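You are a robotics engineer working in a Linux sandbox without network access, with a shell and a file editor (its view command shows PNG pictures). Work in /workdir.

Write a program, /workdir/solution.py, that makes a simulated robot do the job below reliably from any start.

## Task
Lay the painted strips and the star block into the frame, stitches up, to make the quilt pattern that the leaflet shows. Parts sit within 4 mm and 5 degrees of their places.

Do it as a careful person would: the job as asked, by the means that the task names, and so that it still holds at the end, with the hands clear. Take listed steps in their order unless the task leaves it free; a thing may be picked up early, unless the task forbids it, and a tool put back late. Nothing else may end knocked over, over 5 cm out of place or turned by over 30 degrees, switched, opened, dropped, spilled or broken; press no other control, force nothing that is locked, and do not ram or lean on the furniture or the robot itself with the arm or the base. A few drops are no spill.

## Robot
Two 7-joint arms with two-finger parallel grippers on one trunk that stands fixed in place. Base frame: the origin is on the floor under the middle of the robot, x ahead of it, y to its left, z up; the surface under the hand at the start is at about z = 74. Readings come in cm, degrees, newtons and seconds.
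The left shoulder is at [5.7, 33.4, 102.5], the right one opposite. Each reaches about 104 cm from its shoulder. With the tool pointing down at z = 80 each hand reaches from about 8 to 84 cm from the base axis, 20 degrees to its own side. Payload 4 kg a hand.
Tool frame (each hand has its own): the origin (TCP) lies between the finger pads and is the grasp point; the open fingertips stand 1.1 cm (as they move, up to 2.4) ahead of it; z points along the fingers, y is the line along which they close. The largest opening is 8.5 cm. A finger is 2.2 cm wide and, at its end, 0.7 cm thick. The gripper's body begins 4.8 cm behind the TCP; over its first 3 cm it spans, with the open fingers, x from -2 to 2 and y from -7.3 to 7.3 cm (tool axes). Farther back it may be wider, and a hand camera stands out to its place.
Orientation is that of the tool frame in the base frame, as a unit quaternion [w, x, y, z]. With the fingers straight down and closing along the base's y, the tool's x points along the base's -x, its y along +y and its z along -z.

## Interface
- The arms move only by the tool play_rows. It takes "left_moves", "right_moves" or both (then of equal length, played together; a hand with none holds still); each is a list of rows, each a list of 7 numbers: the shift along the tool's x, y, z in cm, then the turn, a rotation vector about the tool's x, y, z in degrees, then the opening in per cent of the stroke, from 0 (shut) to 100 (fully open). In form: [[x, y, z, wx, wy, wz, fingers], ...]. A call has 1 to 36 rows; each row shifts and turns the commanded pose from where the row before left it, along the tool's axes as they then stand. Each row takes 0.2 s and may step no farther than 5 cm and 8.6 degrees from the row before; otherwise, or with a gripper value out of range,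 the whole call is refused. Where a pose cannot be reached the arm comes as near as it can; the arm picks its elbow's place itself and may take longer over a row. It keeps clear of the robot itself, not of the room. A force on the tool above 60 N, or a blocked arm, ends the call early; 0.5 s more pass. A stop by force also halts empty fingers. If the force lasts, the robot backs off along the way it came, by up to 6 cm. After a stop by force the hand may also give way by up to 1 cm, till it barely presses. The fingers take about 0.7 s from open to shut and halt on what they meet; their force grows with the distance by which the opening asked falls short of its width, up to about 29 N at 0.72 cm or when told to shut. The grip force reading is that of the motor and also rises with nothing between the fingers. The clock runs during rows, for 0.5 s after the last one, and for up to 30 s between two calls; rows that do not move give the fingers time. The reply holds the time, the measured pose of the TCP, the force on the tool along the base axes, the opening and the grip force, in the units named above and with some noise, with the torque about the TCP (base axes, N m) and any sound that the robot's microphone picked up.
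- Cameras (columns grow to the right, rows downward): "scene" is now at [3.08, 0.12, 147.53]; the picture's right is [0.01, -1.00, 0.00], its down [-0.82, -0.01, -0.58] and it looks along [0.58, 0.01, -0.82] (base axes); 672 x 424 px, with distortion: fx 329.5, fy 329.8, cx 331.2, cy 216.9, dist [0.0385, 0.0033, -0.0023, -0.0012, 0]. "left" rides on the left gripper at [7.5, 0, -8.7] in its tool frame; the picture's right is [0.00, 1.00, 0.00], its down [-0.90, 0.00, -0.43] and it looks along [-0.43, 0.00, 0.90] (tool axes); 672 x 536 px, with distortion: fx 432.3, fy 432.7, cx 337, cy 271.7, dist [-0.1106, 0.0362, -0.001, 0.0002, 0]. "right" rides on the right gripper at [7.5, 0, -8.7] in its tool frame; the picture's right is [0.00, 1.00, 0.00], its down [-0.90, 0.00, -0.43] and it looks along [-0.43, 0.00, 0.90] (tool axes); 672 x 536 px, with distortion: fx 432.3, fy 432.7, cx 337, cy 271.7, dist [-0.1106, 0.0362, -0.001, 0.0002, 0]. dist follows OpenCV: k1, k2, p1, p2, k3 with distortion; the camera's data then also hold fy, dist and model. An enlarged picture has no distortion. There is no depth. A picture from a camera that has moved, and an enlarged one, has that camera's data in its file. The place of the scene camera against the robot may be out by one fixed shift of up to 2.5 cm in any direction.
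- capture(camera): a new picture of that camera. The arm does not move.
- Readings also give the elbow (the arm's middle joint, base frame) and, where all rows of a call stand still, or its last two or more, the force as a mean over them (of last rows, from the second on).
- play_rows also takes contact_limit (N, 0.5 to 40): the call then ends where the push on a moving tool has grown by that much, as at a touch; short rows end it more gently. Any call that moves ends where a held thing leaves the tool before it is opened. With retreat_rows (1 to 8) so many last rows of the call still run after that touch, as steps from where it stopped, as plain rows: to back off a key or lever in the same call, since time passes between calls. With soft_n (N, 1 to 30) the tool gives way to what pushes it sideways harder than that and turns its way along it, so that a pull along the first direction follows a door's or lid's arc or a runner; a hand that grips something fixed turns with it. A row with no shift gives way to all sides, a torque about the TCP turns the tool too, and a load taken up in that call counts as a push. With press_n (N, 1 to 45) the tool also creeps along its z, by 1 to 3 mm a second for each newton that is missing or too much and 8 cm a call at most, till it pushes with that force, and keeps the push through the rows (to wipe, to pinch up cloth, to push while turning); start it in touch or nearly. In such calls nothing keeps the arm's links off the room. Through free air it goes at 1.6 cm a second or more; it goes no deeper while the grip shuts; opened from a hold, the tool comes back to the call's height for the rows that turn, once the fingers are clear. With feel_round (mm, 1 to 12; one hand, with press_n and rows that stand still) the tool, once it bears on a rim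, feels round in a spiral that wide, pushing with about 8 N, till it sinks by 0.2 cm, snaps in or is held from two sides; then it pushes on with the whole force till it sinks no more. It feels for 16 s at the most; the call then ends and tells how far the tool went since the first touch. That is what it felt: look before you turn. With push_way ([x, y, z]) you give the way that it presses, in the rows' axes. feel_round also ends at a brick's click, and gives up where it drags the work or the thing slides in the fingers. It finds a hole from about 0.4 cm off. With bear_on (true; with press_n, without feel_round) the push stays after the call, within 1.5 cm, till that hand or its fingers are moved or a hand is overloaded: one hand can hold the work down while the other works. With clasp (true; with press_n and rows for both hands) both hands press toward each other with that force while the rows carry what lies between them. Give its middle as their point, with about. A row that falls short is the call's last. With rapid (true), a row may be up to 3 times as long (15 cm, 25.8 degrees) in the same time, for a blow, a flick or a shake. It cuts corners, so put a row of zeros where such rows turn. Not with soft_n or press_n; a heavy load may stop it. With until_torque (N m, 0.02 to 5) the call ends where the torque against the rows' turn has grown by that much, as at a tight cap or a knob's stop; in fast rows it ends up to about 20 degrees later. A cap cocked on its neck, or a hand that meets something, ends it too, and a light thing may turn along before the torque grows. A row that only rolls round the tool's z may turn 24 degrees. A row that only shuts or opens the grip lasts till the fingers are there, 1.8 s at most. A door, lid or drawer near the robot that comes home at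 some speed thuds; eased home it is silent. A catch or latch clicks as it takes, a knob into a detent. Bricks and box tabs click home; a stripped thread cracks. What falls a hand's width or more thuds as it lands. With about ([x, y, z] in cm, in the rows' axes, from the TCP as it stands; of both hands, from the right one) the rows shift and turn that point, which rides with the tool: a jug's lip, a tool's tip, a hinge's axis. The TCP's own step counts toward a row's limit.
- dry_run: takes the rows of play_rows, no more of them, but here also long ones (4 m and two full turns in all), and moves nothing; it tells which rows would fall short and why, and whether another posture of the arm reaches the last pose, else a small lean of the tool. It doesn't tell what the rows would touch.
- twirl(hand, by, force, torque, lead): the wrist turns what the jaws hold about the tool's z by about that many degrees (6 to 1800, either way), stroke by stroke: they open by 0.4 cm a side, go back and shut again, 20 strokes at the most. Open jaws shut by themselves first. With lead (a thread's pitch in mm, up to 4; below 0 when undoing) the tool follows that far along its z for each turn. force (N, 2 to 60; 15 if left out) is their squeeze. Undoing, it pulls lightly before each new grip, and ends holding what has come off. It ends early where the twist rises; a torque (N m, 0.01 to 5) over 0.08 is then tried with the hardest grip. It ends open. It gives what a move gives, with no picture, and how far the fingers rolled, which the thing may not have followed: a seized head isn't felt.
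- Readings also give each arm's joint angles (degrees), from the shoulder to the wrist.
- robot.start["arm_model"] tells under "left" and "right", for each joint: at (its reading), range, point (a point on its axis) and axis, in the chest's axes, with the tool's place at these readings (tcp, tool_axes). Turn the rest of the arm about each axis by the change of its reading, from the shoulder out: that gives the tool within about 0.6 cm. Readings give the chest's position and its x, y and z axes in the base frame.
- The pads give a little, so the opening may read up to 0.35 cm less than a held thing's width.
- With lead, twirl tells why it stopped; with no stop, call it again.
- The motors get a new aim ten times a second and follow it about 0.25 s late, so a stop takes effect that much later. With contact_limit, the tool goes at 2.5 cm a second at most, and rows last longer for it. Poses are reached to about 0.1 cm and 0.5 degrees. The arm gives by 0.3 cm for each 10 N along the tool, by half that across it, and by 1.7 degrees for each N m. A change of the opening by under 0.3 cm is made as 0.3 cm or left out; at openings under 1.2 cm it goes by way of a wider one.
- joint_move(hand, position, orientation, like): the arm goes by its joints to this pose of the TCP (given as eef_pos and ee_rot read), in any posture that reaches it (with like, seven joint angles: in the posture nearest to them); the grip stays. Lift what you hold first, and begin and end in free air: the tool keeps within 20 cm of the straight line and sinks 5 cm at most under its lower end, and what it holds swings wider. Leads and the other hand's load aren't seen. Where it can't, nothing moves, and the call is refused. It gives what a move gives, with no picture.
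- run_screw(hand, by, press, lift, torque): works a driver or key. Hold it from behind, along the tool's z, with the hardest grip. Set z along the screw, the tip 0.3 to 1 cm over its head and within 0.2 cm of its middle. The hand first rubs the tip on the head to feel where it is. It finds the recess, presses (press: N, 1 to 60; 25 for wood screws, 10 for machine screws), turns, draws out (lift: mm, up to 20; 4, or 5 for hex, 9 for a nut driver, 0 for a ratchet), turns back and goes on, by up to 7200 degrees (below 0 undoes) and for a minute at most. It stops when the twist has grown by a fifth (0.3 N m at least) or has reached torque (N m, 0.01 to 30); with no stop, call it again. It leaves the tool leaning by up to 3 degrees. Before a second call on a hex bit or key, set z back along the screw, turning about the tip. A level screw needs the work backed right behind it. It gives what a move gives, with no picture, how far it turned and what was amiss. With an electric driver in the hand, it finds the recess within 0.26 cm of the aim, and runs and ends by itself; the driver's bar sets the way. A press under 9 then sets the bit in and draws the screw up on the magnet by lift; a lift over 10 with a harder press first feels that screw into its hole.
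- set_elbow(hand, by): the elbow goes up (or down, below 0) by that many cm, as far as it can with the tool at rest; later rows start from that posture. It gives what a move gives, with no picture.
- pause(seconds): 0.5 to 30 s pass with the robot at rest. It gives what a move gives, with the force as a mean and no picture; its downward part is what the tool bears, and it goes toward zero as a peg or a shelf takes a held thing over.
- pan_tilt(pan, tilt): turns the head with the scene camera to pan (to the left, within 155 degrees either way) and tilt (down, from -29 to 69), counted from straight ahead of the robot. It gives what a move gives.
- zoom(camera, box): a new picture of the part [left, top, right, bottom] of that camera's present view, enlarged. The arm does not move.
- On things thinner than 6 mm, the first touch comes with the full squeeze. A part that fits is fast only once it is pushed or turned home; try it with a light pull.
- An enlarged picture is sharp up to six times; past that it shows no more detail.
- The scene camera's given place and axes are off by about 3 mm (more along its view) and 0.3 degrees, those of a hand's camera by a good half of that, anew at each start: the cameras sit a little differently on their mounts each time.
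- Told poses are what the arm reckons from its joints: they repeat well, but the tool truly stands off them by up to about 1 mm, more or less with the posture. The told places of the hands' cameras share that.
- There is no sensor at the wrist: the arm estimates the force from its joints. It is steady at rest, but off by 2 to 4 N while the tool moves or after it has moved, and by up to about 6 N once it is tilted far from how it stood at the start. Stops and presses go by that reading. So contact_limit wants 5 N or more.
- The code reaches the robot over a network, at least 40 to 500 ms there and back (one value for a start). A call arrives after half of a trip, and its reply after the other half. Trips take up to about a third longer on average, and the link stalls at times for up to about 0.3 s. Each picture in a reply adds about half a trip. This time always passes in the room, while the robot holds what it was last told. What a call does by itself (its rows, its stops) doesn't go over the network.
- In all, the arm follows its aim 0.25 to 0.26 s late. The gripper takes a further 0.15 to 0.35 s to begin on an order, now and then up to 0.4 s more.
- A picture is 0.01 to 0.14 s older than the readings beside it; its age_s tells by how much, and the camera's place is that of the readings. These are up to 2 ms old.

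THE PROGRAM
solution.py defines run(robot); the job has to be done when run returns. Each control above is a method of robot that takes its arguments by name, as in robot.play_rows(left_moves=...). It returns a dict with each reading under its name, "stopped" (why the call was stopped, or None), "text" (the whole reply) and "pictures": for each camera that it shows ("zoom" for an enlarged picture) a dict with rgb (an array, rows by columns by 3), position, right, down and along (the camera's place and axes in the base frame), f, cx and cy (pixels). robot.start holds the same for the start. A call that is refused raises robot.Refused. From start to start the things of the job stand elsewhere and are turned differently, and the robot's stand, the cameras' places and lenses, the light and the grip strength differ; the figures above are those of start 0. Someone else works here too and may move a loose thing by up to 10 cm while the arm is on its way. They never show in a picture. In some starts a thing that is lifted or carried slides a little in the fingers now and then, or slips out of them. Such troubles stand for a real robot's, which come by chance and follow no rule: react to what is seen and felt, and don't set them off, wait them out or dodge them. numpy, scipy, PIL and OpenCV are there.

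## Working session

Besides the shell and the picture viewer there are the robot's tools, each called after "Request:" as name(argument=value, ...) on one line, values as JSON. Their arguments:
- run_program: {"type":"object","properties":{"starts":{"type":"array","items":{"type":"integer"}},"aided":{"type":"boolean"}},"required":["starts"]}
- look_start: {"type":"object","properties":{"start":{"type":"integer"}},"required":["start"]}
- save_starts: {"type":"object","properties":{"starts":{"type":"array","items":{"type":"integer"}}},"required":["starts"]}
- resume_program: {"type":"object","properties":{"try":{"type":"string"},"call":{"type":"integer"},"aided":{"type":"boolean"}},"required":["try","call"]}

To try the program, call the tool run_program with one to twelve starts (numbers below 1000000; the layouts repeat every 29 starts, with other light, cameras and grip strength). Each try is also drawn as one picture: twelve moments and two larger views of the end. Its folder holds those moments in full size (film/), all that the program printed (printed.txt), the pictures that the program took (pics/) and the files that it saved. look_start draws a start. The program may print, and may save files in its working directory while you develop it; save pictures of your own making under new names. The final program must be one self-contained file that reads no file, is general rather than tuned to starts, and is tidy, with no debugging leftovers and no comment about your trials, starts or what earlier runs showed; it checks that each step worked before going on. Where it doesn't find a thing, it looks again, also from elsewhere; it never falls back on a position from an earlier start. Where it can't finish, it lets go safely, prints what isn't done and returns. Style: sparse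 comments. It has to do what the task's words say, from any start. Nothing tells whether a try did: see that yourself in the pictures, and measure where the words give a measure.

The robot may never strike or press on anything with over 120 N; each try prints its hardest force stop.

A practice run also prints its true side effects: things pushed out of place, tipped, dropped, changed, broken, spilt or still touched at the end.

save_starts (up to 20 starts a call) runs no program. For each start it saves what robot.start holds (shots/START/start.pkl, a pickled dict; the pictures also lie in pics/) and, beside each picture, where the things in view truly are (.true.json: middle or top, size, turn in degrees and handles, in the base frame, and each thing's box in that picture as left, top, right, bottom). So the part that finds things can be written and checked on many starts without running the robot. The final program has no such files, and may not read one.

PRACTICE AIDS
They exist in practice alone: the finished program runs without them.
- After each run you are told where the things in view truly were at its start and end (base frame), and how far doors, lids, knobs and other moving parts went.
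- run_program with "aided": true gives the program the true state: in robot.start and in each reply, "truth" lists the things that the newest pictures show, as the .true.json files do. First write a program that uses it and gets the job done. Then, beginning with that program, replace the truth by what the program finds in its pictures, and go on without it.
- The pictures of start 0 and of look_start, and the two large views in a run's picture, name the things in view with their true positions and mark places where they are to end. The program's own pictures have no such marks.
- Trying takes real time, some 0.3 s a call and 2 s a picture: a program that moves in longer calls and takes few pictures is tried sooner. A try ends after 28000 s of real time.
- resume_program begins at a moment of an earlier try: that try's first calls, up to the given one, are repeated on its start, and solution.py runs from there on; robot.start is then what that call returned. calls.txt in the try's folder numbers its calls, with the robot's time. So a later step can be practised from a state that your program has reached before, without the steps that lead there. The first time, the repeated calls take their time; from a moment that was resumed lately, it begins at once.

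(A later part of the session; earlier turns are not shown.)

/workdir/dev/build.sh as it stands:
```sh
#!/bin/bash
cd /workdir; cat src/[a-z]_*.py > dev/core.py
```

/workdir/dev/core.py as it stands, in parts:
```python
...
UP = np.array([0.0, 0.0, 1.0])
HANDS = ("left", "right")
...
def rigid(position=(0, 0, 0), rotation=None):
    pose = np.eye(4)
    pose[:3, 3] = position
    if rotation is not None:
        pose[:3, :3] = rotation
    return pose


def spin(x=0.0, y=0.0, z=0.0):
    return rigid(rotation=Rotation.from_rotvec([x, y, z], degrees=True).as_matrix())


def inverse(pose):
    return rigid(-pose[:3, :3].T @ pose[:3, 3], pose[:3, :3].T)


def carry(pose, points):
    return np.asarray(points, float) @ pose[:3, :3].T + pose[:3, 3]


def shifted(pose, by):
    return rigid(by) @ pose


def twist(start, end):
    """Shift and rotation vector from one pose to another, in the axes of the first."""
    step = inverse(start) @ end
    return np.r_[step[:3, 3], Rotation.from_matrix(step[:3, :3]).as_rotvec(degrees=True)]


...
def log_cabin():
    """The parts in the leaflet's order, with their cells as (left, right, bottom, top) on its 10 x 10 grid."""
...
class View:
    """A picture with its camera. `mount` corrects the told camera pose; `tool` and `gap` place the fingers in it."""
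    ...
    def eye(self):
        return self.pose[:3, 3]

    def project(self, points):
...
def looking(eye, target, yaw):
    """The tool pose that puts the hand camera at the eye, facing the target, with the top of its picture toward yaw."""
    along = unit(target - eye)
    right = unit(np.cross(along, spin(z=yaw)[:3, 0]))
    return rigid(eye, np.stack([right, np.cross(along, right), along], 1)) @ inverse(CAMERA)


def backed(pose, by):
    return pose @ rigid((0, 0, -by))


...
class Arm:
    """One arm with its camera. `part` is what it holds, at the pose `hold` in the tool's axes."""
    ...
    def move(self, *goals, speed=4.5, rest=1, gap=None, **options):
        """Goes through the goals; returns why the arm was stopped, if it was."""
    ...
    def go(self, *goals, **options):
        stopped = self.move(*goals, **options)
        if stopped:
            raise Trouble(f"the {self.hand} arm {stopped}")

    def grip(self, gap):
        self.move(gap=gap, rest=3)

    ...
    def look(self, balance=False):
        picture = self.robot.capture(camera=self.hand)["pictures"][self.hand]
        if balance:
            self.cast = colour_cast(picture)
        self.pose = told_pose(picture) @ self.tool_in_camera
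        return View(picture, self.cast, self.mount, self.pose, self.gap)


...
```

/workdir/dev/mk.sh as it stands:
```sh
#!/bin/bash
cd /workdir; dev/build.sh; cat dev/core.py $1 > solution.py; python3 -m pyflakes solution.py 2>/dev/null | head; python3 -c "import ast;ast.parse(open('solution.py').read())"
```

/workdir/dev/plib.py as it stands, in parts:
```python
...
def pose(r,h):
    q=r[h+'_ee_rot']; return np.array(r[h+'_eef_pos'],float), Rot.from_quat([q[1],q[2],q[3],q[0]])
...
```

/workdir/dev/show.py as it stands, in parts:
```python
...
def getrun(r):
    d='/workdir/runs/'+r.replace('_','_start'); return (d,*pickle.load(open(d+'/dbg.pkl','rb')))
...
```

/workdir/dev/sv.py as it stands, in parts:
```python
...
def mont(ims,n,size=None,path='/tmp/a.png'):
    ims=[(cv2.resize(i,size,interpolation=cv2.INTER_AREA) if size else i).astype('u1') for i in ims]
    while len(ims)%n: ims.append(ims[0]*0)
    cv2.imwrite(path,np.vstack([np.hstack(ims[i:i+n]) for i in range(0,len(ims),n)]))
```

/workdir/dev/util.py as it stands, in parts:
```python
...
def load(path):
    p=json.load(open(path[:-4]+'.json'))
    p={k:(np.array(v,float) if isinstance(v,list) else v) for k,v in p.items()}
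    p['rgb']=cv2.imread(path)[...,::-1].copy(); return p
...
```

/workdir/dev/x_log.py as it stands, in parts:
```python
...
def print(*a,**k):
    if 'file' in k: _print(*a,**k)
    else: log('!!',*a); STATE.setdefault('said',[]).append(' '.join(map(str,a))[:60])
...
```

```bash
cd /workdir && cut -c1-220 runs/008_start0/log.txt | head -170
```

```text
  16    42    STOP stopped in row 14 (left hand): the force on the tool changed by as much as was asked; the commanded pose now l [2.0, 1.2, 0.9] [-0.3, -1.3, -0.6]
  17    44 frame left [58.09 -0.39 75.8   0.   -0.    0.01] [-0.17  0.12  0.04 -0.03 -0.02 -0.  ]
  43    91    STOP stopped in row 15 (right hand): the force on the tool changed by as much as was asked; the commanded pose now  [1.0, 0.4, 0.7] [-1.1, -0.2, 1.2]
  44    92 frame right [58.2  -0.44 75.85  0.   -0.   -0.04] [-0.02  0.03  0.01 -0.02 -0.01 -0.  ]
  56   108 standing [([97.0, -3.0, 91.0], [6.0, 21.0, 22.0]), ([58.0, 57.0, 75.0], [9.0, 10.0, 6.0])] missing []
  56   108 advance long blue strip
  61   130   inspected [40.18 32.65 74.67  0.    0.   87.1 ] (np.float64(0.97), True)
  61   130 pick long blue strip left G[  0.     0.     2.34 180.     0.     0.  ]
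  67   145   closed gap 1.75 err [ 0.03 -0.01  0.01 -0.26 -0.4   0.14] fit 0.89 [-0.04 -0.01 -0.    0.    0.   -0.04] like 0.82
  68   147   aim slot [ 0.   -0.04] push [-0.2  0. ] rise 0.03 entry 0.5 frame 58.2  -0.44 7 -0.04
  71   155   hold [   0.21    0.07    2.47 -179.94   -0.58   -0.04] fit 0.9 0.84 gap 1.75 F [-0.1, 0.2, 0.3]
  71   155   aim slot [ 0.   -0.04] push [-0.2  0. ] rise 0.03 entry 0.5 frame 58.05 -0.44 7 -0.09
  74   157   hold [   0.23    0.07    2.51 -179.94   -1.18   -0.01] fit 0.91 0.84 gap 1.75 F [1.0, 0.5, -0.8]
  75   159   release [-0.04  0.14 -0.01] F [1.2, -0.9, -0.3]
  82   167   misfit long blue strip (0.05, 0.03, 0.02) [ 0.    0.05 -0.02] fit 0.91
  82   167 advance short blue strip
  87   183   inspected [ 60.36 -36.31  75.57   0.     0.    97.42] (np.float64(0.85), True)
  87   183 pick short blue strip right G[  0.     0.     2.34 180.     0.     0.  ]
  92   192   closed gap 1.75 err [0.03 0.03 0.01 0.39 0.05 0.04] fit 0.87 [ 0.01 -0.02 -0.    0.   -0.05 -0.  ] like 0.88
  93   194   aim slot [ 0.02 -0.04] push [-0.   0.2] rise 0.03 entry 1.3 frame 58.   -0.32 7 0.0
  96   199   hold [  -0.05    0.03    2.39 -179.98   -0.31   -0.23] fit 0.93 0.83 gap 1.75 F [-2.2, -1.0, 0.7]
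  96   199   aim slot [ 0.02 -0.04] push [0.  0.2] rise 0.03 entry 1.3 frame 58.14 -0.33 7 -0.01
 101   205   hold [  -0.06    0.03    2.47 -179.97   -0.15   -0.26] fit 0.87 0.73 gap 1.75 F [-2.3, -1.8, 5.1]
 102   206   release [ 0.03 -0.    0.06] F [-3.3, -3.1, 7.5]
 109   215   misfit short blue strip (0.06, 0.01, 0.01) [ 0.04  0.04 -0.  ] fit 0.93
 109   215 advance long yellow strip
 114   226   inspected [67.51 33.93 75.57  0.    0.   63.07] (np.float64(0.95), True)
 114   226 pick long yellow strip left G[  0.     0.     2.34 180.     0.     0.  ]
 119   235   closed gap 1.75 err [ 0.04  0.04 -0.08 -0.14 -0.21  0.38] fit 0.89 [-0.08  0.   -0.    0.    0.01 -0.11] like 0.8
 120   237   aim slot [-0.02  0.04] push [ 0.2 -0. ] rise 0.03 entry 1.3 frame 58.11 -0.37 7 -0.1
 123   244   hold [  -0.05    0.04    2.5  -179.99    0.57    0.02] fit 0.91 0.84 gap 1.75 F [1.3, 1.6, 2.3]
 123   244   aim slot [-0.02  0.04] push [0.2 0. ] rise 0.03 entry 1.3 frame 58.25 -0.37 7 0.1
 127   248   hold [  -0.05    0.05    2.58 -179.99    0.15    0.04] fit 0.93 0.84 gap 1.75 F [-1.0, 0.5, 6.3]
 130   251   hold [ -0.05   0.04   2.58 179.99   0.16   0.04] fit 0.91 0.85 gap 1.75 F [0.0, -0.9, 1.5]
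 130   251   aim slot [-0.02  0.04] push [0.2 0. ] rise 0.03 entry 1.3 frame 58.42 -0.39 7 0.44
 134   256   hold [ -0.05   0.05   2.59 179.98  -0.03   0.04] fit 0.93 0.84 gap 1.75 F [-1.3, 1.2, 8.0]
 137   258   hold [ -0.05   0.05   2.58 179.96   0.08   0.04] fit 0.91 0.85 gap 1.75 F [-0.7, 1.4, -0.9]
 137   258   aim slot [-0.02  0.04] push [0.2 0. ] rise 0.03 entry 1.3 frame 58.56 -0.35 7 0.62
 140   262   hold [ -0.05   0.05   2.6  179.94  -0.13   0.01] fit 0.93 0.84 gap 1.75 F [0.3, 2.2, 5.1]
 143   264   hold [ -0.05   0.05   2.58 179.93   0.03   0.01] fit 0.93 0.84 gap 1.75 F [1.0, 0.5, 1.0]
 143   264   aim slot [-0.02  0.04] push [0.2 0. ] rise 0.03 entry 1.3 frame 58.74 -0.36 7 0.9
 149   271   hold [ -0.05   0.05   2.59 179.92  -0.29  -0.02] fit 0.93 0.84 gap 1.75 F [-0.9, 0.9, 5.4]
 152   274   hold [ -0.05   0.05   2.58 179.9   -0.25   0.  ] fit 0.93 0.84 gap 1.75 F [0.8, 0.9, 1.7]
 152   274   aim slot [-0.02  0.04] push [0.2 0. ] rise 0.03 entry 1.3 frame 58.81 -0.35 7 0.98
 156   278   hold [ -0.05   0.05   2.59 179.89  -0.39   0.01] fit 0.93 0.84 gap 1.75 F [-0.2, 0.3, 2.5]
 157   280 !! the long yellow strip does not go in
 157   280 recover
 159   282 set_down left
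 160   282   hold [ -0.05   0.05   2.57 179.87  -0.23   0.01] fit 0.93 0.85 gap 1.75 F [1.9, 1.0, -0.4]
 162   288   release [ 1.22 28.68 -1.67] F [-0.3, 0.4, 1.1]
 165   292 advance long yellow strip
 169   300   inspected [ 38.28  -0.49  74.67  -0.    -0.   -90.02] (np.float64(0.86), True)
 169   300 pick long yellow strip right G[  1.1    0.     2.34 180.     0.     0.  ]
 175   314   closed gap 1.75 err [ 0.05 -0.06  0.02  0.01  0.01  0.07] fit 0.9 [-0.11  0.11 -0.   -0.01  0.01 -0.06] like 0.84
 176   316   aim slot [-0.02  0.04] push [0.2 0. ] rise 0.03 entry 1.3 frame 58.81 -0.35 7 0.98
 177   321    STOP stopped in row 24 (right hand): the held thing left the tool; the commanded pose is now the measured one [-2.0, 0.7, 1.8] [-0.8, -1.3, -0.2]
 177   321 !! the right arm stopped in row 24 (right hand): the held thing left the tool; the commanded pose is now the measured one
 177   321 recover
 178   322 advance long yellow strip
 178   322 hunt long yellow strip
 186   334   inspected [60.28 -1.1  76.47  0.    0.   55.33] (np.float64(0.95), True)
 186   334 pick long yellow strip right G[  0.     0.     2.34 180.     0.     0.  ]
 191   345   closed gap 1.75 err [ 0.01 -0.02  0.02 -0.05  0.11 -0.09] fit 0.91 [-0.07 -0.03 -0.   -0.    0.01  0.01] like 0.8
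 192   346   aim slot [-0.02  0.04] push [0.2 0. ] rise 0.03 entry 1.3 frame 58.81 -0.35 7 0.98
 195   350   hold [ -0.04   0.01   2.4  179.99  -0.27  -0.12] fit 0.93 0.86 gap 1.75 F [-1.7, 0.1, -1.1]
 195   350   aim slot [-0.02  0.04] push [0.2 0. ] rise 0.03 entry 1.3 frame 58.88 -0.41 7 0.01
 201   356   hold [ -0.03   0.01   2.43 179.97  -0.48  -0.15] fit 0.93 0.86 gap 1.75 F [-2.5, -1.0, 5.0]
 204   359   hold [ -0.04   0.01   2.42 179.95  -0.44  -0.16] fit 0.93 0.86 gap 1.75 F [-0.6, -0.6, -1.0]
 204   359   aim slot [-0.02  0.04] push [0.2 0. ] rise 0.03 entry 1.3 frame 59.12 -0.39 7 0.01
 210   366   hold [ -0.03   0.01   2.43 179.94  -0.61  -0.15] fit 0.93 0.85 gap 1.75 F [-2.5, -1.6, 4.6]
 213   368   hold [ -0.04   0.01   2.43 179.92  -0.57  -0.16] fit 0.93 0.85 gap 1.75 F [-1.1, -1.3, -1.1]
 213   368   aim slot [-0.02  0.04] push [ 0.2 -0. ] rise 0.03 entry 1.3 frame 59.11 -0.36 7 -0.02
 217   374    STOP stopped in row 8 (right hand): the force on the tool changed by as much as was asked; the commanded pose now l [0.6, 0.3, 1.5] [-1.9, -0.2, 0.6]
 218   374   hold [ -0.03   0.01   2.43 179.9    0.94  -0.27] fit 0.93 0.86 gap 1.75 F [-1.9, -0.2, 0.6]
 221   376   hold [ -0.03   0.01   2.42 179.88   1.17  -0.25] fit 0.93 0.85 gap 1.75 F [-2.2, -0.3, -1.4]
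 221   376   aim slot [-0.02  0.04] push [0.2 0. ] rise 0.03 entry 1.3 frame 59.14 -0.43 7 0.22
 226   384    STOP stopped in row 9 (right hand): the force on the tool changed by as much as was asked; the commanded pose now l [0.5, 0.9, 1.4] [0.2, -1.2, 1.0]
 227   384   hold [ -0.03   0.01   2.42 179.87   0.89  -0.23] fit 0.93 0.86 gap 1.75 F [0.2, -1.2, 1.0]
 230   387   hold [ -0.03   0.01   2.41 179.86   0.92  -0.22] fit 0.93 0.85 gap 1.75 F [-1.9, 0.5, 0.0]
 230   387   aim slot [-0.02  0.04] push [0.2 0. ] rise 0.03 entry 1.3 frame 59.31 -0.44 7 0.2
 233   390   hold [ -0.03   0.01   2.41 179.84   0.74  -0.2 ] fit 0.93 0.86 gap 1.75 F [-3.0, 0.3, 4.1]
 234   392 !! the long yellow strip does not go in
 234   392 recover
 236   394 set_down right
 237   394   hold [ -0.03   0.01   2.43 179.83   0.66  -0.22] fit 0.93 0.85 gap 1.75 F [-1.2, -0.8, -0.4]
 239   400   release [-7.08 25.21 -1.71] F [-0.9, -0.5, 0.0]
 242   404 advance long yellow strip
 247   414   inspected [42.19 -8.39 74.67 -0.   -0.   89.75] (np.float64(0.9), True)
 247   414 pick long yellow strip right G[  0.     0.     2.34 180.     0.     0.  ]
 253   427   closed gap 1.75 err [-0.01  0.03 -0.03  0.08 -0.28  0.12] fit 0.94 [-0.04 -0.01 -0.01  0.   -0.04 -0.03] like 0.86
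 254   428   aim slot [-0.02  0.04] push [0.2 0. ] rise 0.03 entry 1.3 frame 59.31 -0.44 7 0.2
 257   432   hold [ -0.     0.01   2.47 179.99   0.03  -0.21] fit 0.93 0.84 gap 1.75 F [-1.6, -0.6, -0.5]
 257   432   aim slot [-0.02  0.04] push [0.2 0. ] rise 0.03 entry 1.3 frame 59.47 -0.42 7 0.19
 260   436   hold [  0.     0.01   2.5  179.98  -0.2   -0.21] fit 0.93 0.84 gap 1.75 F [-3.5, -2.4, 5.0]
 263   438   hold [  0.     0.01   2.5  179.97  -0.22  -0.22] fit 0.93 0.84 gap 1.75 F [-1.2, -0.5, -1.8]
 263   438   aim slot [-0.02  0.04] push [0.2 0. ] rise 0.03 entry 1.3 frame 59.71 -0.41 7 0.14
 269   445   hold [ -0.     0.01   2.51 179.96  -0.43  -0.2 ] fit 0.93 0.84 gap 1.75 F [-3.7, -1.0, 4.4]
 272   448   hold [ -0.     0.01   2.5  179.95  -0.44  -0.21] fit 0.93 0.85 gap 1.75 F [-1.0, 0.9, -1.8]
 272   448   aim slot [-0.02  0.04] push [0.2 0. ] rise 0.03 entry 1.3 frame 59.9  -0.43 7 0.2
 278   454   hold [ -0.     0.01   2.51 179.94  -0.88  -0.18] fit 0.93 0.83 gap 1.75 F [-1.8, -0.8, 5.0]
 281   457   hold [ -0.     0.01   2.51 179.94  -0.91  -0.19] fit 0.93 0.84 gap 1.75 F [-1.1, 0.4, -0.2]
 281   457   aim slot [-0.02  0.04] push [ 0.2 -0. ] rise 0.03 entry 1.3 frame 60.09 -0.4  7 -0.04
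 284   461   hold [ -0.     0.01   2.51 179.92  -1.21  -0.18] fit 0.93 0.84 gap 1.75 F [-1.6, -0.7, 5.1]
 287   463   hold [ -0.     0.01   2.51 179.92  -1.24  -0.19] fit 0.93 0.85 gap 1.75 F [-1.6, -1.2, 0.0]
 287   463   aim slot [-0.02  0.04] push [ 0.2 -0. ] rise 0.03 entry 1.3 frame 60.27 -0.4  7 -0.08
 292   469   hold [ -0.01   0.01   2.48 179.91  -1.53  -0.15] fit 0.93 0.84 gap 1.75 F [-2.0, -0.4, 5.8]
 293   471 !! the long yellow strip does not go in
 293   471 recover
 295   473 set_down right
 296   473   hold [ -0.01   0.01   2.49 179.91  -1.59  -0.17] fit 0.93 0.84 gap 1.75 F [0.0, -0.4, -1.3]
 298   479   release [-7.14 26.16 -1.77] F [-0.4, -1.1, -0.6]
 301   483 advance long yellow strip
 305   490   inspected [42.23 -8.35 74.67 -0.   -0.   89.06] (np.float64(0.89), True)
 305   490 pick long yellow strip right G[  0.     0.     2.34 180.     0.     0.  ]
 310   500   closed gap 1.75 err [ 0.02  0.01 -0.05  0.   -0.18 -0.27] fit 0.94 [-0.02  0.04 -0.01 -0.   -0.02  0.02] like 0.84
 311   502   aim slot [-0.02  0.04] push [ 0.2 -0. ] rise 0.03 entry 1.3 frame 60.27 -0.4  7 -0.08
 314   505   hold [ -0.04   0.01   2.48 180.    -0.    -0.01] fit 0.93 0.84 gap 1.75 F [-0.9, -1.6, -0.1]
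 314   505   aim slot [-0.02  0.04] push [ 0.2 -0. ] rise 0.03 entry 1.3 frame 60.48 -0.4  7 -0.1
 318   510   hold [ -0.04   0.01   2.51 179.99  -0.13  -0.07] fit 0.93 0.84 gap 1.75 F [-2.8, -2.2, 5.0]
 321   513   hold [ -0.04   0.01   2.52 179.99  -0.17  -0.11] fit 0.93 0.84 gap 1.75 F [-0.2, -1.5, -1.9]
 321   513   aim slot [-0.02  0.04] push [ 0.2 -0. ] rise 0.03 entry 1.3 frame 60.71 -0.37 7 -0.08
 325   517   hold [ -0.04   0.01   2.51 179.98  -0.31  -0.13] fit 0.93 0.84 gap 1.75 F [-1.3, -1.8, 3.5]
 328   520   hold [ -0.04   0.01   2.53 179.98  -0.43  -0.15] fit 0.93 0.85 gap 1.75 F [-0.5, -1.6, -0.6]
 328   520   aim slot [-0.02  0.04] push [ 0.2 -0. ] rise 0.03 entry 1.3 frame 60.99 -0.39 7 -0.08
 331   524   hold [ -0.04   0.01   2.51 179.97  -0.56  -0.18] fit 0.93 0.84 gap 1.75 F [-0.1, -0.6, 4.2]
 334   526   hold [ -0.04   0.01   2.53 179.97  -0.66  -0.19] fit 0.93 0.85 gap 1.75 F [-0.4, -0.5, -1.7]
 334   526   aim slot [-0.02  0.04] push [ 0.2 -0. ] rise 0.03 entry 1.3 frame 61.26 -0.4  7 -0.05
 337   536   hold [ -0.05   0.01   2.51 179.95  -0.69  -0.15] fit 0.93 0.84 gap 1.75 F [1.1, -0.2, 1.0]
 338   537   release [ 0.07 -0.06 -0.04] F [-2.6, 0.0, -0.5]
 345   548   misfit long yellow strip (0.02, 0.45, 0.14) [-0.    0.02 -0.44] fit 0.84
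 345   548 !! the long yellow strip is not in its place
 345   548 recover
 345   548 advance long yellow strip
 349   553   inspected [ 69.37  -1.29  76.01   0.29   0.05 -90.3 ] (np.float64(0.85), True)
 349   553 set_aside long yellow strip
 349   553 !! the long yellow strip can't be gripped
 349   553 recover
 349   553 advance long yellow strip
 353   558   inspected [ 69.39  -1.3   76.03  -0.57   0.07 -90.28] (np.float64(0.85), True)
 353   558 set_aside long yellow strip
 353   558 !! the long yellow strip can't be gripped
 353   558 recover
 353   558 advance long yellow strip
 357   564   inspected [ 69.37  -1.3   76.01  -0.39   0.01 -90.34] (np.float64(0.85), True)
 357   564 set_aside long yellow strip
 357   564 !! the long yellow strip can't be gripped
 357   564 recover
```

```bash
cd /workdir && cat dev/sv.py dev/util.py dev/t_tr.py; ls runs/008_start0 | head -20; cat shots/0/pics/000_scene.true.json | head -c 1500
```

```text
from util import *
import core as C
def loadsv(s,run='007'):
    o=pickle.load(open(f'/workdir/runs/{run}_start{s}/survey.pkl','rb'))
    V={'cal':[],'sur':[]}
    for tag,h,p,tool,gap in o['log']: V[tag].append(C.View(p,o[h][2],o[h][1],tool,gap))
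    return o,V
def mont(ims,n,size=None,path='/tmp/a.png'):
    ims=[(cv2.resize(i,size,interpolation=cv2.INTER_AREA) if size else i).astype('u1') for i in ims]
    while len(ims)%n: ims.append(ims[0]*0)
    cv2.imwrite(path,np.vstack([np.hstack(ims[i:i+n]) for i in range(0,len(ims),n)]))
import cv2,numpy as np,json,pickle,glob,os
def proj(p,P):
    d=np.asarray(P,float)-p['position']; z=d@p['along']; x=d@p['right']/z; y=d@p['down']/z
    k1,k2,p1,p2,k3=p.get('dist',np.zeros(5)); r2=x*x+y*y; s=1+k1*r2+k2*r2*r2
    return np.stack([p['f']*(x*s+2*p1*x*y+p2*(r2+2*x*x))+p['cx'], p.get('fy',p['f'])*(y*s+p1*(r2+2*y*y)+2*p2*x*y)+p['cy']],-1)
def load(path):
    p=json.load(open(path[:-4]+'.json'))
    p={k:(np.array(v,float) if isinstance(v,list) else v) for k,v in p.items()}
    p['rgb']=cv2.imread(path)[...,::-1].copy(); return p
def truth(s):
    T={}
    for c in ('scene','left','right'):
        for t in json.load(open(f'/workdir/shots/{s%29}/pics/000_{c}.true.json'))['things']: T[t['name']]=t
    return T
def ray(p,uv):
    K=np.array([[p['f'],0,p['cx']],[0,p.get('fy',p['f']),p['cy']],[0,0,1]])
    n=cv2.undistortPoints(np.asarray(uv,float).reshape(-1,1,2),K,np.array(p.get('dist',np.zeros(5)),float)).reshape(-1,2)
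    return n[:,:1]*p['right']+n[:,1:]*p['down']+p['along']
def onz(p,uv,z):
    r=ray(p,uv); return p['position']+r*((z-p['position'][2])/r[:,2:])
from show import *
d,VIEWS,SNAPS,fix=getrun(sys.argv[1]); P={p.name:p for p in C.log_cabin()}; ims=[]
for n in map(int,sys.argv[2:]):
    v=getview(d,VIEWS,n); s=[s for s in SNAPS if n in s['views']][-1]; K=1.4
    im=cv2.resize(np.ascontiguousarray((255*(v.rgb[...,::-1]/255)**.6).astype('u1')),None,fx=K,fy=K,interpolation=cv2.INTER_CUBIC)
    boxes={k:P[k].at(p) for k,p in s['parts'].items() if p is not None}
    sets=[(None,C.frame_lines(),s['frame'])]+[(k,C.outline_lines(P[k],top_only=k in s['laid']),s['parts'][k]) for k in s['laid']+s['held']]
    for k,lines,pose in sets:
        R=pose[:3,:3]
        for pts,runs,ac,ridge in lines(C.carry(C.inverse(pose),v.eye)):
            W=C.carry(pose,pts); off,w,seen=C.trace(v,W,runs@R.T,ac@R.T,.18,[b for j,b in boxes.items() if j!=k],ridge)
            for a,b,ww,se in zip(v.project(W),v.project(W+ac@R.T*off[:,None]),w,seen):
                if se: cv2.circle(im,tuple(((a+.5)*K*16-8).astype(int)),20,(255,255,0),-1,cv2.LINE_AA,4)
                if ww>0: cv2.circle(im,tuple(((b+.5)*K*16-8).astype(int)),20,(0,0,255),-1,cv2.LINE_AA,4)
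    ims.append(im)
mont(ims,2)
calls.txt
dbg.pkl
film
film.png
log.txt
pics
printed.txt
solution.py
{"time_s": 0.0, "things": [{"name": "short white strip", "centre": [35.7, 15.6, 75.7], "size": [3.6, 1.8, 3.4], "yaw": -58.0, "tilt": 0, "foot_top_z": [74.0, 77.4], "box": [257, 267, 277, 286]}, {"name": "long white strip", "centre": [74.2, 0.5, 76.6], "size": [5.4, 1.8, 3.4], "yaw": 33.0, "tilt": 0, "foot_top_z": [74.9, 78.3], "box": [328, 145, 343, 166]}, {"name": "short brown strip", "centre": [77.4, 25.2, 76.6], "size": [5.4, 1.8, 3.4], "yaw": 8.0, "tilt": 0, "foot_top_z": [74.9, 78.3], "box": [248, 135, 256, 157]}, {"name": "short orange strip", "centre": [55.8, -16.5, 76.2], "size": [7.2, 1.8, 2.7], "yaw": 124.0, "tilt": 0, "foot_top_z": [74.9, 77.6], "box": [385, 196, 412, 218]}, {"name": "long brown strip", "centre": [56.4, 23.6, 76.6], "size": [7.2, 1.8, 3.4], "yaw": -82.0, "tilt": 0, "foot_top_z": [74.9, 78.3], "box": [231, 194, 261, 210]}, {"name": "long orange strip", "centre": [77.6, -30.8, 76.2], "size": [9.0, 1.8, 2.7], "yaw": 171.0, "tilt": 0, "foot_top_z": [74.9, 77.6], "box": [435, 135, 444, 163]}, {"name": "short teal strip", "centre": [74.5, 15.0, 76.2], "size": [9.0, 1.8, 2.7], "yaw": 34.0, "tilt": 0, "foot_top_z": [74.9, 77.6], "box": [276, 141, 296, 168]}, {"name": "short cream strip", "centre": [44.3, -35.8, 75.7], "size": [10.8, 1.8, 2.0], "yaw": 160.0, "tilt": 7, "foot_top_z": [74.0, 77.4], "box": [474, 227, 492, 270]}, {"name": "long teal strip", "centre": [55.2, -34.2, 76.2], "size": [10.8, 1.8, 2.7], "yaw": -90.0, "tilt": 0, "foot_top_z": [74.9, 7
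```

```bash
cd /workdir/dev && head -c 1500 ../runs/008_start0/calls.txt; echo; sed -n '95,104p;123,130p' ../runs/008_start0/calls.txt | cut -c1-250; cat > /tmp/q.py <<'E'
from show import *
d,VIEWS,SNAPS,fix=getrun('008_0')
for n in (71,74,96,101,123,127,130,134,140,149,156,195,201,210,218,227,233,260,269,278,284,292,318,325,331,337):
    h,c,m,tool,gap=VIEWS[n]; print(n,h,(tool[:3,3]).round(3),'bottom(2.34)-75.825: %.2f'%(tool[2,3]-2.34-.65-75.825))
E
PYTHONPATH=. python3 /tmp/q.py
```

```text
1 6.5 s play_rows
2 12.9 s play_rows
3 13.0 s capture
4 16.8 s play_rows
5 16.9 s capture
6 20.7 s play_rows
7 20.8 s capture
8 27.3 s play_rows
9 27.4 s capture
10 30.9 s play_rows
11 31.0 s capture
12 34.1 s play_rows
13 34.2 s capture
14 37.9 s play_rows
15 39.1 s play_rows
16 42.5 s play_rows
17 43.9 s play_rows
18 49.4 s play_rows
19 49.5 s capture
20 51.4 s play_rows
21 51.5 s capture
22 53.4 s play_rows
23 53.5 s capture
24 55.8 s play_rows
25 55.9 s capture
26 57.8 s play_rows
27 57.9 s capture
28 59.8 s play_rows
29 59.9 s capture
30 61.6 s play_rows
31 65.3 s play_rows
32 65.4 s capture
33 69.1 s play_rows
34 69.2 s capture
35 75.7 s play_rows
36 75.8 s capture
37 79.3 s play_rows
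38 79.5 s capture
39 82.6 s play_rows
40 82.7 s capture
41 86.4 s play_rows
42 87.6 s play_rows
43 91.1 s play_rows
44 92.5 s play_rows
45 98.0 s play_rows
46 98.1 s capture
47 100.0 s play_rows
48 100.1 s capture
49 102.0 s play_rows
50 102.1 s capture
51 104.4 s play_rows
52 104.5 s capture
53 106.4 s play_rows
54 106.5 s capture
55 108.4 s play_rows
56 108.5 s capture
57 121.8 s play_rows
58 123.8 s play_rows
59 123.9 s capture
60 130.0 s play_rows
61 130.1 s capture
62 138.3 s play_rows
63 139.7 s play_rows
64 139.8 s capture
65 141.1 s play_rows
66 143.3 s play_rows
67 144.9 s play_rows
68 146.7 s play_rows
69 153.1 s play_rows
70 154.6 s play_rows
71 154.7 s capture
72 155.8 s play_rows
73 157.4 s play_rows
74 157.5 s capture
75 158.8 s play_rows
76 160.2 s play_rows
77 161.6 s play_
95 199.0 s play_rows
96 199.1 s capture
97 200.4 s play_rows
98 201.5 s play_rows
99 202.5 s play_rows
100 204.9 s play_rows
101 205.0 s capture
102 206.5 s play_rows
103 208.5 s play_rows
104 209.7 s play_rows
123 243.7 s capture
124 244.8 s play_rows
125 245.8 s play_rows
126 248.2 s play_rows
127 248.3 s capture
128 249.8 s play_rows
129 250.8 s play_rows
130 250.9 s captureTraceback (most recent call last):
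  File "/tmp/q.py", line 1, in <module>
    from show import *
  File "/workdir/dev/show.py", line 2, in <module>
    from sv import *
  File "/workdir/dev/sv.py", line 1, in <module>
    from util import *
  File "/workdir/dev/util.py", line 1, in <module>
    import cv2,numpy as np,json,pickle,glob,os
ModuleNotFoundError: No module named 'cv2'
```

```bash
cd /workdir/dev && echo $PYTHONPATH; cp /tmp/q.py q.py; python3 q.py
```

```text
71 left [50.195 -0.382 80.221] bottom(2.34)-75.825: 1.41
74 left [50.1   -0.227 78.968] bottom(2.34)-75.825: 0.15
96 right [58.941  7.787 81.088] bottom(2.34)-75.825: 2.27
101 right [59.127  7.823 79.169] bottom(2.34)-75.825: 0.35
123 left [66.144 -1.257 81.034] bottom(2.34)-75.825: 2.22
127 left [66.387 -1.359 79.395] bottom(2.34)-75.825: 0.58
130 left [66.396 -1.377 81.213] bottom(2.34)-75.825: 2.40
134 left [66.498 -1.155 79.4  ] bottom(2.34)-75.825: 0.59
140 left [66.639 -1.346 79.38 ] bottom(2.34)-75.825: 0.57
149 left [66.79  -1.145 79.385] bottom(2.34)-75.825: 0.57
156 left [66.843 -1.3   79.372] bottom(2.34)-75.825: 0.56
195 right [66.879 -1.189 81.023] bottom(2.34)-75.825: 2.21
201 right [66.946 -1.263 79.287] bottom(2.34)-75.825: 0.47
210 right [67.12  -1.288 79.313] bottom(2.34)-75.825: 0.50
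218 right [67.036 -1.226 79.606] bottom(2.34)-75.825: 0.79
227 right [67.051 -1.185 79.296] bottom(2.34)-75.825: 0.48
233 right [67.277 -1.172 79.274] bottom(2.34)-75.825: 0.46
260 right [67.579 -1.32  79.366] bottom(2.34)-75.825: 0.55
269 right [67.644 -1.404 79.362] bottom(2.34)-75.825: 0.55
278 right [67.862 -1.213 79.35 ] bottom(2.34)-75.825: 0.53
284 right [68.043 -1.417 79.33 ] bottom(2.34)-75.825: 0.51
292 right [68.191 -1.258 79.323] bottom(2.34)-75.825: 0.51
318 right [68.592 -1.175 79.382] bottom(2.34)-75.825: 0.57
325 right [68.67  -1.303 79.362] bottom(2.34)-75.825: 0.55
331 right [68.904 -1.186 79.37 ] bottom(2.34)-75.825: 0.56
337 right [69.293 -1.525 79.174] bottom(2.34)-75.825: 0.36
```

```bash
cd /workdir/dev && cat > x_geo.py <<'E'


import pickle
def run(robot):
    VIEWS,SNAPS,fix=pickle.load(open('/workdir/runs/008_start0/dbg.pkl','rb'))
    start=dict(robot.start); start['pictures']={h:robot.capture(camera=h)['pictures'][h] for h in HANDS}
    class R:
        def __init__(s): s.start=start
        def __getattr__(s,k): return getattr(robot,k)
    arms={h:Arm(R(),h) for h in HANDS}
    s=[s for s in SNAPS if s['n']<=109][-1]; F=s['frame']
    arm=min(arms.values(),key=lambda a:abs(a.pose[1,3])); arm.mount=[v[2] for v in VIEWS.values() if v[0]==arm.hand][-1]
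    out=[]
    for x,y in ((-8.2,9.0),(-8.2,-9.0),(9.0,8.2),(9.0,-8.2),(-9,0),(0,9)):
        t=carry(F,(x,y,0.5))
        arm.go(looking(t+UP*19,t,90),rest=3)
        v=arm.look(); u=View.project(v,t)
        z=robot.zoom(camera=arm.hand,box=[int(u[0]-56),int(u[1]-45),int(u[0]+56),int(u[1]+45)])
        out.append((z['pictures']['zoom'],arm.mount,F,s['parts']))
    print({k:(v if k!='rgb' else v.shape) for k,v in out[0][0].items()})
    pickle.dump(out,open('geo.pkl','wb'))
E
./mk.sh dev/x_geo.py
```

```text
(no output)
```

Request:
resume_program(try="008_start0", call=109)

```text
start 0: the program ran to its end; ended at 235 s after 20 calls; force stops 0; side effects: none; picture: runs/009_start0/film.png
truly, at the start (base frame, cm): short white strip middle [35.7, 15.6, 75.7], turned -58.0 degrees; long white strip middle [74.2, 0.5, 76.6], turned 33.0 degrees; short brown strip middle [77.4, 25.2, 76.6], turned 8.0 degrees; short orange strip middle [55.8, -16.5, 76.2], turned 124.0 degrees; long brown strip middle [56.4, 23.6, 76.6], turned -82.0 degrees; long orange strip middle [77.6, -30.8, 76.2], turned 171.0 degrees; short teal strip middle [74.5, 15.0, 76.2], turned 34.0 degrees; short cream strip middle [44.3, -35.8, 75.7], turned 160.0 degrees; long teal strip middle [55.2, -34.2, 76.2], turned -90.0 degrees; long cream strip middle [60.8, 32.5, 75.9], turned -90.0 degrees; short green strip middle [66.4, -33.3, 75.9], turned -90.0 degrees; short yellow strip middle [44.0, 18.0, 74.9], turned -88.0 degrees; long green strip middle [36.9, -21.0, 75.0], turned -52.0 degrees; long yellow strip middle [67.5, 33.9, 75.5], turned -117.0 degrees; short blue strip middle [60.3, -36.2, 75.5], turned 98.0 degrees; long blue strip middle [40.2, 32.7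, 74.6], turned 87.0 degrees
truly, at the end (base frame, cm): short white strip middle [35.7, 15.6, 75.7], turned -58.0 degrees; long white strip middle [74.2, 0.5, 76.6], turned 33.0 degrees; short brown strip middle [77.4, 25.2, 76.6], turned 8.0 degrees; short orange strip middle [55.8, -16.5, 76.2], turned 124.0 degrees; long brown strip middle [56.4, 23.6, 76.6], turned -83.0 degrees; long orange strip middle [77.6, -30.8, 76.2], turned 171.0 degrees; short teal strip middle [74.5, 15.0, 76.2], turned 34.0 degrees; short cream strip middle [44.3, -35.8, 75.7], turned 160.0 degrees; long teal strip middle [55.2, -34.2, 76.2], turned -90.0 degrees; long cream strip middle [60.8, 32.5, 75.9], turned -90.0 degrees; short green strip middle [66.4, -33.3, 75.9], turned -90.0 degrees; short yellow strip middle [44.0, 18.0, 74.9], turned -88.0 degrees; long green strip middle [36.9, -21.0, 75.0], turned -52.0 degrees; long yellow strip middle [67.5, 33.9, 75.5], turned -117.0 degrees; short blue strip middle [59.0, 7.8, 76.4], turned 0.0 degrees; long blue strip middle [49.9, -0.2, 76.4], turned -90.0 degrees
{'position': array([49.95,  8.66, 95.36]), 'right': array([ 1.    ,  0.0018, -0.0055]), 'down': array([ 0.0018, -1.    , -0.0025]), 'along': array([-0.0055,  0.0025, -1.    ]), 'f': 2577.2, 'cx': 323.9, 'cy': 266.9, 'age_s': 0.048, 'rgb': (538, 672, 3)}
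```

```bash
cd /workdir/dev && cat > q.py <<'E'
from sv import *
out=pickle.load(open('/workdir/runs/009_start0/geo.pkl','rb')); P={p.name:p for p in C.log_cabin()}
ims=[]
for p,mount,F,parts in out:
    v=C.View(p,np.zeros(2),mount); im=np.ascontiguousarray((255*(v.rgb[...,::-1]/255)**.55).astype('u1'))
    # scale bar 1cm at rim level
    d=v.eye[2]-F[2,3]-.5; L=int(p['f']/d); cv2.line(im,(10,520),(10+L,520),(0,0,255),2); print(L)
    ims.append(im)
mont(ims,3)
E
python3 q.py
```

```text
135
135
136
135
136
136
```

View /tmp/a.png

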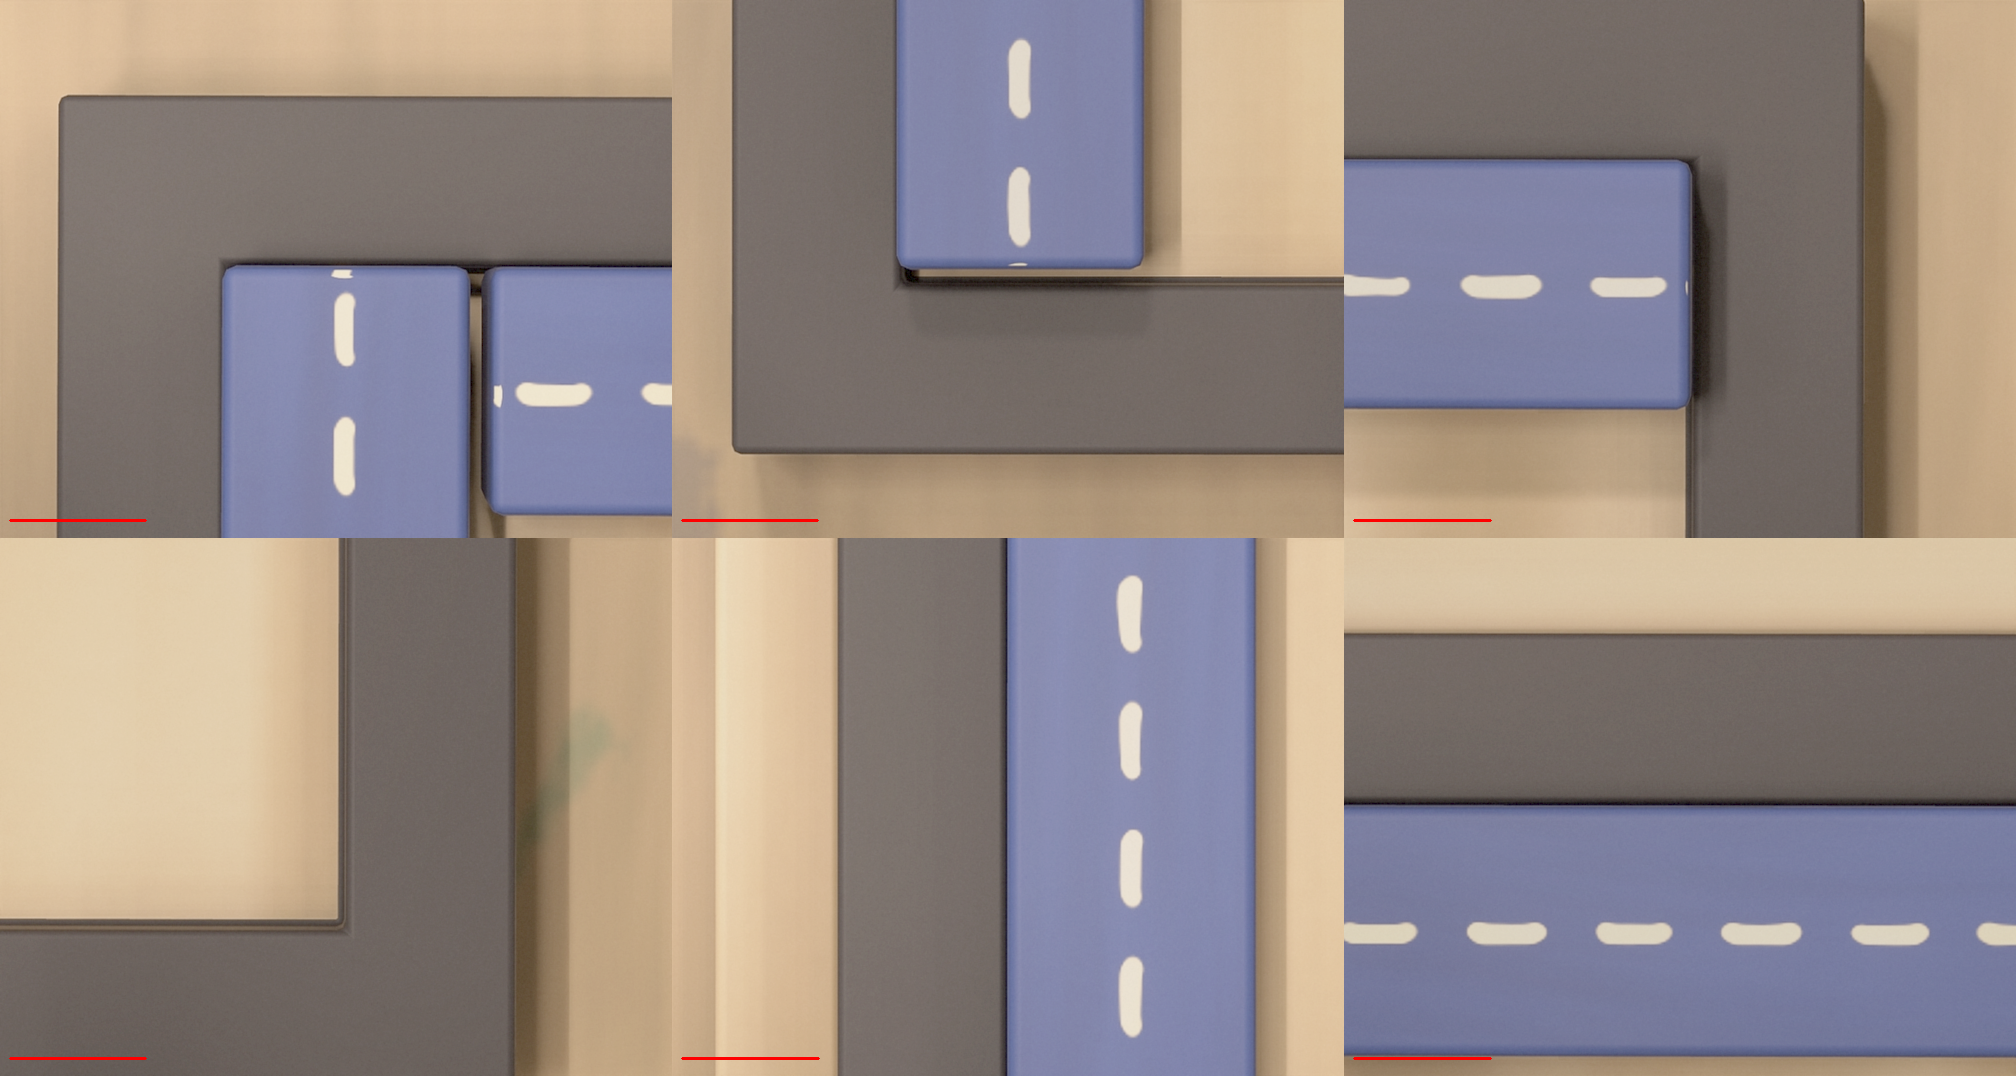

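```bash
cd /workdir/dev && cat > x_ins.py <<'E'


import pickle
np.set_printoptions(suppress=True,linewidth=200)
def run(robot):
    VIEWS,SNAPS,fix=pickle.load(open('/workdir/runs/008_start0/dbg.pkl','rb'))
    start=dict(robot.start); start['pictures']={h:robot.capture(camera=h)['pictures'][h] for h in HANDS}
    last={}
    class R:
        def __init__(s): s.start=start
        def __getattr__(s,k):
            def f(**kw):
                last['r']=getattr(robot,k)(**kw); return last['r']
            return f
    arm=Arm(R(),'left'); arm.mount=VIEWS[71][2]; arm.opening=0.0
    s=[s for s in SNAPS if s['n']==71][0]; F=rigid((58.15,-0.41,75.8))
    part=log_cabin()[0]; hold=inverse(VIEWS[71][3])@s['parts'][part.name]; hold[2,3]=2.36
    place=F@rigid((-8.1,0,0.65))@spin(z=90)
    if (place[:3,0]@s['parts'][part.name][:3,0])<0: place=place@spin(z=180)
    def say(tag,goal=None):
        r=last['r']; p=inverse(place)@arm.pose@hold
        print(tag,twist(np.eye(4),p).round(2),'F',r['left_wrist_force'],'T',r['left_wrist_torque'],'t',r['time_s'],r['stopped'] or '')
    tool=lambda p:p@inverse(hold)
    inward=rigid((0.35,0,0))
    edge=rigid((8.975,0,-0.65))
    def tilted(x,z,a): return inward@place@rigid((x,0,z))@edge@spin(y=a)@inverse(edge)
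    arm.go(tool(tilted(-0.35,1.0,2)),speed=1); say('above')
    arm.move(tool(tilted(-0.35,0.22,2)),speed=.3,contact_limit=7); say('low')
    arm.move(tool(tilted(0.5,0.22,2)),speed=.06,contact_limit=6); say('slid')
    arm.move(rest=3); say('rest')
    x=(inverse(place)@arm.pose@hold)[0,3]
    arm.move(tool(tilted(x,0.22,0)),tool(tilted(x,0.03,0)),speed=.15,contact_limit=8); say('level')
    arm.move(rest=3); say('rest')
    arm.move(shifted(arm.pose,-place[:3,0]*0.08),speed=.1); say('back')
    arm.move(shifted(arm.pose,(-0.8,0,0)),speed=.06,contact_limit=6); say('pushed')
    arm.move(rest=3); say('rest')
    arm.move(shifted(arm.pose,(-0.2,0,0)),speed=.06); say('more .2')
    arm.move(rest=3); say('rest')
    arm.move(shifted(arm.pose,(0.2,0,0)),speed=.06); say('less .2')
    arm.move(shifted(arm.pose,(0,0,-0.3)),speed=.06); say('down .3')
    arm.move(rest=3); say('rest')
    arm.move(shifted(arm.pose,(0,0,0.3)),speed=.06); say('up .3')
    arm.grip(2.5); say('open'); arm.go(backed(arm.pose,4),speed=1)
    out=[]
    for x,y in ((-9,9.0),(-9,-9.0)):
        t=carry(F,(x,y,0.5))
        arm.go(looking(t+UP*19,t,90),rest=3)
        v=arm.look(); u=View.project(v,t)
        z=robot.zoom(camera=arm.hand,box=[int(u[0]-56),int(u[1]-45),int(u[0]+56),int(u[1]+45)])
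        out.append((z['pictures']['zoom'],arm.mount,F,s['parts']))
    pickle.dump(out,open('geo.pkl','wb'))
E
./mk.sh dev/x_ins.py
```

```text
(no output)
```

Request:
resume_program(try="008_start0", call=71)

```text
start 0: the program ran to its end; ended at 198 s after 25 calls; force stops 0; side effects: none; picture: runs/010_start0/film.png
truly, at the start (base frame, cm): short white strip middle [35.7, 15.6, 75.7], turned -58.0 degrees; long white strip middle [74.2, 0.5, 76.6], turned 33.0 degrees; short brown strip middle [77.4, 25.2, 76.6], turned 8.0 degrees; short orange strip middle [55.8, -16.5, 76.2], turned 124.0 degrees; long brown strip middle [56.4, 23.6, 76.6], turned -82.0 degrees; long orange strip middle [77.6, -30.8, 76.2], turned 171.0 degrees; short teal strip middle [74.5, 15.0, 76.2], turned 34.0 degrees; short cream strip middle [44.3, -35.8, 75.7], turned 160.0 degrees; long teal strip middle [55.2, -34.2, 76.2], turned -90.0 degrees; long cream strip middle [60.8, 32.5, 75.9], turned -90.0 degrees; short green strip middle [66.4, -33.3, 75.9], turned -90.0 degrees; short yellow strip middle [44.0, 18.0, 74.9], turned -88.0 degrees; long green strip middle [36.9, -21.0, 75.0], turned -52.0 degrees; long yellow strip middle [67.5, 33.9, 75.5], turned -117.0 degrees; short blue strip middle [60.3, -36.2, 75.5], turned 98.0 degrees; long blue strip middle [40.2, 32.7, 74.6], turned 87.0 degrees
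truly, at the end (base frame, cm): short white strip middle [35.7, 15.6, 75.7], turned -58.0 degrees; long white strip middle [74.2, 0.5, 76.6], turned 33.0 degrees; short brown strip middle [77.4, 25.2, 76.6], turned 8.0 degrees; short orange strip middle [55.8, -16.5, 76.2], turned 124.0 degrees; long brown strip middle [56.4, 23.6, 76.6], turned -83.0 degrees; short teal strip middle [74.5, 15.0, 76.2], turned 34.0 degrees; short cream strip middle [44.3, -35.8, 75.7], turned 160.0 degrees; long teal strip middle [55.2, -34.2, 76.2], turned -90.0 degrees; long cream strip middle [60.8, 32.5, 75.9], turned -90.0 degrees; short green strip middle [66.4, -33.3, 75.9], turned -90.0 degrees; short yellow strip middle [44.0, 18.0, 74.9], turned -88.0 degrees; long green strip middle [36.9, -21.0, 75.0], turned -52.0 degrees; long yellow strip middle [67.5, 33.9, 75.5], turned -117.0 degrees; short blue strip middle [60.3, -36.2, 75.5], turned 97.0 degrees; long blue strip middle [49.8, -0.5, 76.4], turned -90.0 degrees; quilt block frame middle [58.0, -0.5, 75.6], turned -90.0 degrees
above [-0.32  0.41  1.39 -0.02  1.96 -0.13] F [-0.1, -0.6, -0.5] T [-0.07, -0.08, 0.03] t 156.1 
low [-0.27  0.28  0.5  -0.03  1.96  0.36] F [0.5, 0.4, 1.4] T [-0.12, 0.19, 0.03] t 157.7 
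slid [ 0.34  0.35  0.51 -0.02  2.12 -0.13] F [0.6, 3.4, 1.9] T [-0.4, 0.24, -0.12] t 162.1 stopped in row 18 (left hand): the force on the tool changed by as much as was asked; the commanded pose now lies on the row's line, as far along as the tool got
rest [ 0.35  0.36  0.5  -0.02  1.96 -0.13] F [0.6, 2.8, 1.8] T [-0.42, 0.23, -0.13] t 163.3 
level [ 0.29  0.39  0.06 -0.02  0.67 -0.13] F [0.2, 2.4, 2.5] T [-0.32, 0.06, -0.14] t 165.1 
rest [ 0.28  0.39  0.1  -0.02  0.5  -0.13] F [0.6, 2.0, 1.8] T [-0.33, 0.11, -0.14] t 166.3 
back [ 0.28  0.39  0.1  -0.02  0.5  -0.13] F [0.3, 1.7, 2.1] T [-0.3, 0.08, -0.14] t 167.5 
pushed [ 0.27 -0.29  0.12  0.22  0.26  0.04] F [4.9, 0.6, 0.1] T [-0.2, 0.25, -0.08] t 171.8 
rest [ 0.26 -0.29  0.12  0.22  0.26  0.04] F [4.8, 0.3, 0.1] T [-0.15, 0.24, -0.09] t 173.0 
more .2 [ 0.26 -0.3   0.12  0.38  0.26  0.04] F [7.3, 0.0, 0.8] T [-0.17, 0.14, -0.1] t 174.8 
rest [ 0.25 -0.3   0.12  0.38  0.26  0.04] F [7.3, 0.2, 0.6] T [-0.19, 0.15, -0.11] t 176.0 
less .2 [ 0.25 -0.29  0.12  0.38  0.26  0.04] F [5.9, 0.2, 1.2] T [-0.17, 0.18, -0.12] t 177.8 
down .3 [ 0.25 -0.3   0.02  0.22  0.58 -0.12] F [4.2, 1.9, 4.3] T [-0.14, 0.3, -0.09] t 180.0 
rest [ 0.25 -0.3   0.01  0.22  0.58 -0.12] F [3.9, 1.9, 4.3] T [-0.15, 0.27, -0.09] t 181.2 
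up .3 [ 0.24 -0.31  0.03  0.14  0.5  -0.12] F [5.1, 1.2, 0.4] T [-0.23, 0.26, -0.1] t 183.4 
open [ 0.28 -0.46  0.07 -0.27  0.26 -0.13] F [0.3, 3.0, 0.2] T [-0.49, 0.08, -0.14] t 184.9
```

```bash
cd /workdir/dev && sed -i 's/009_start0/010_start0/; s/mont(ims,3)/mont(ims,2)/' q.py && python3 q.py
```

```text
135
135
```

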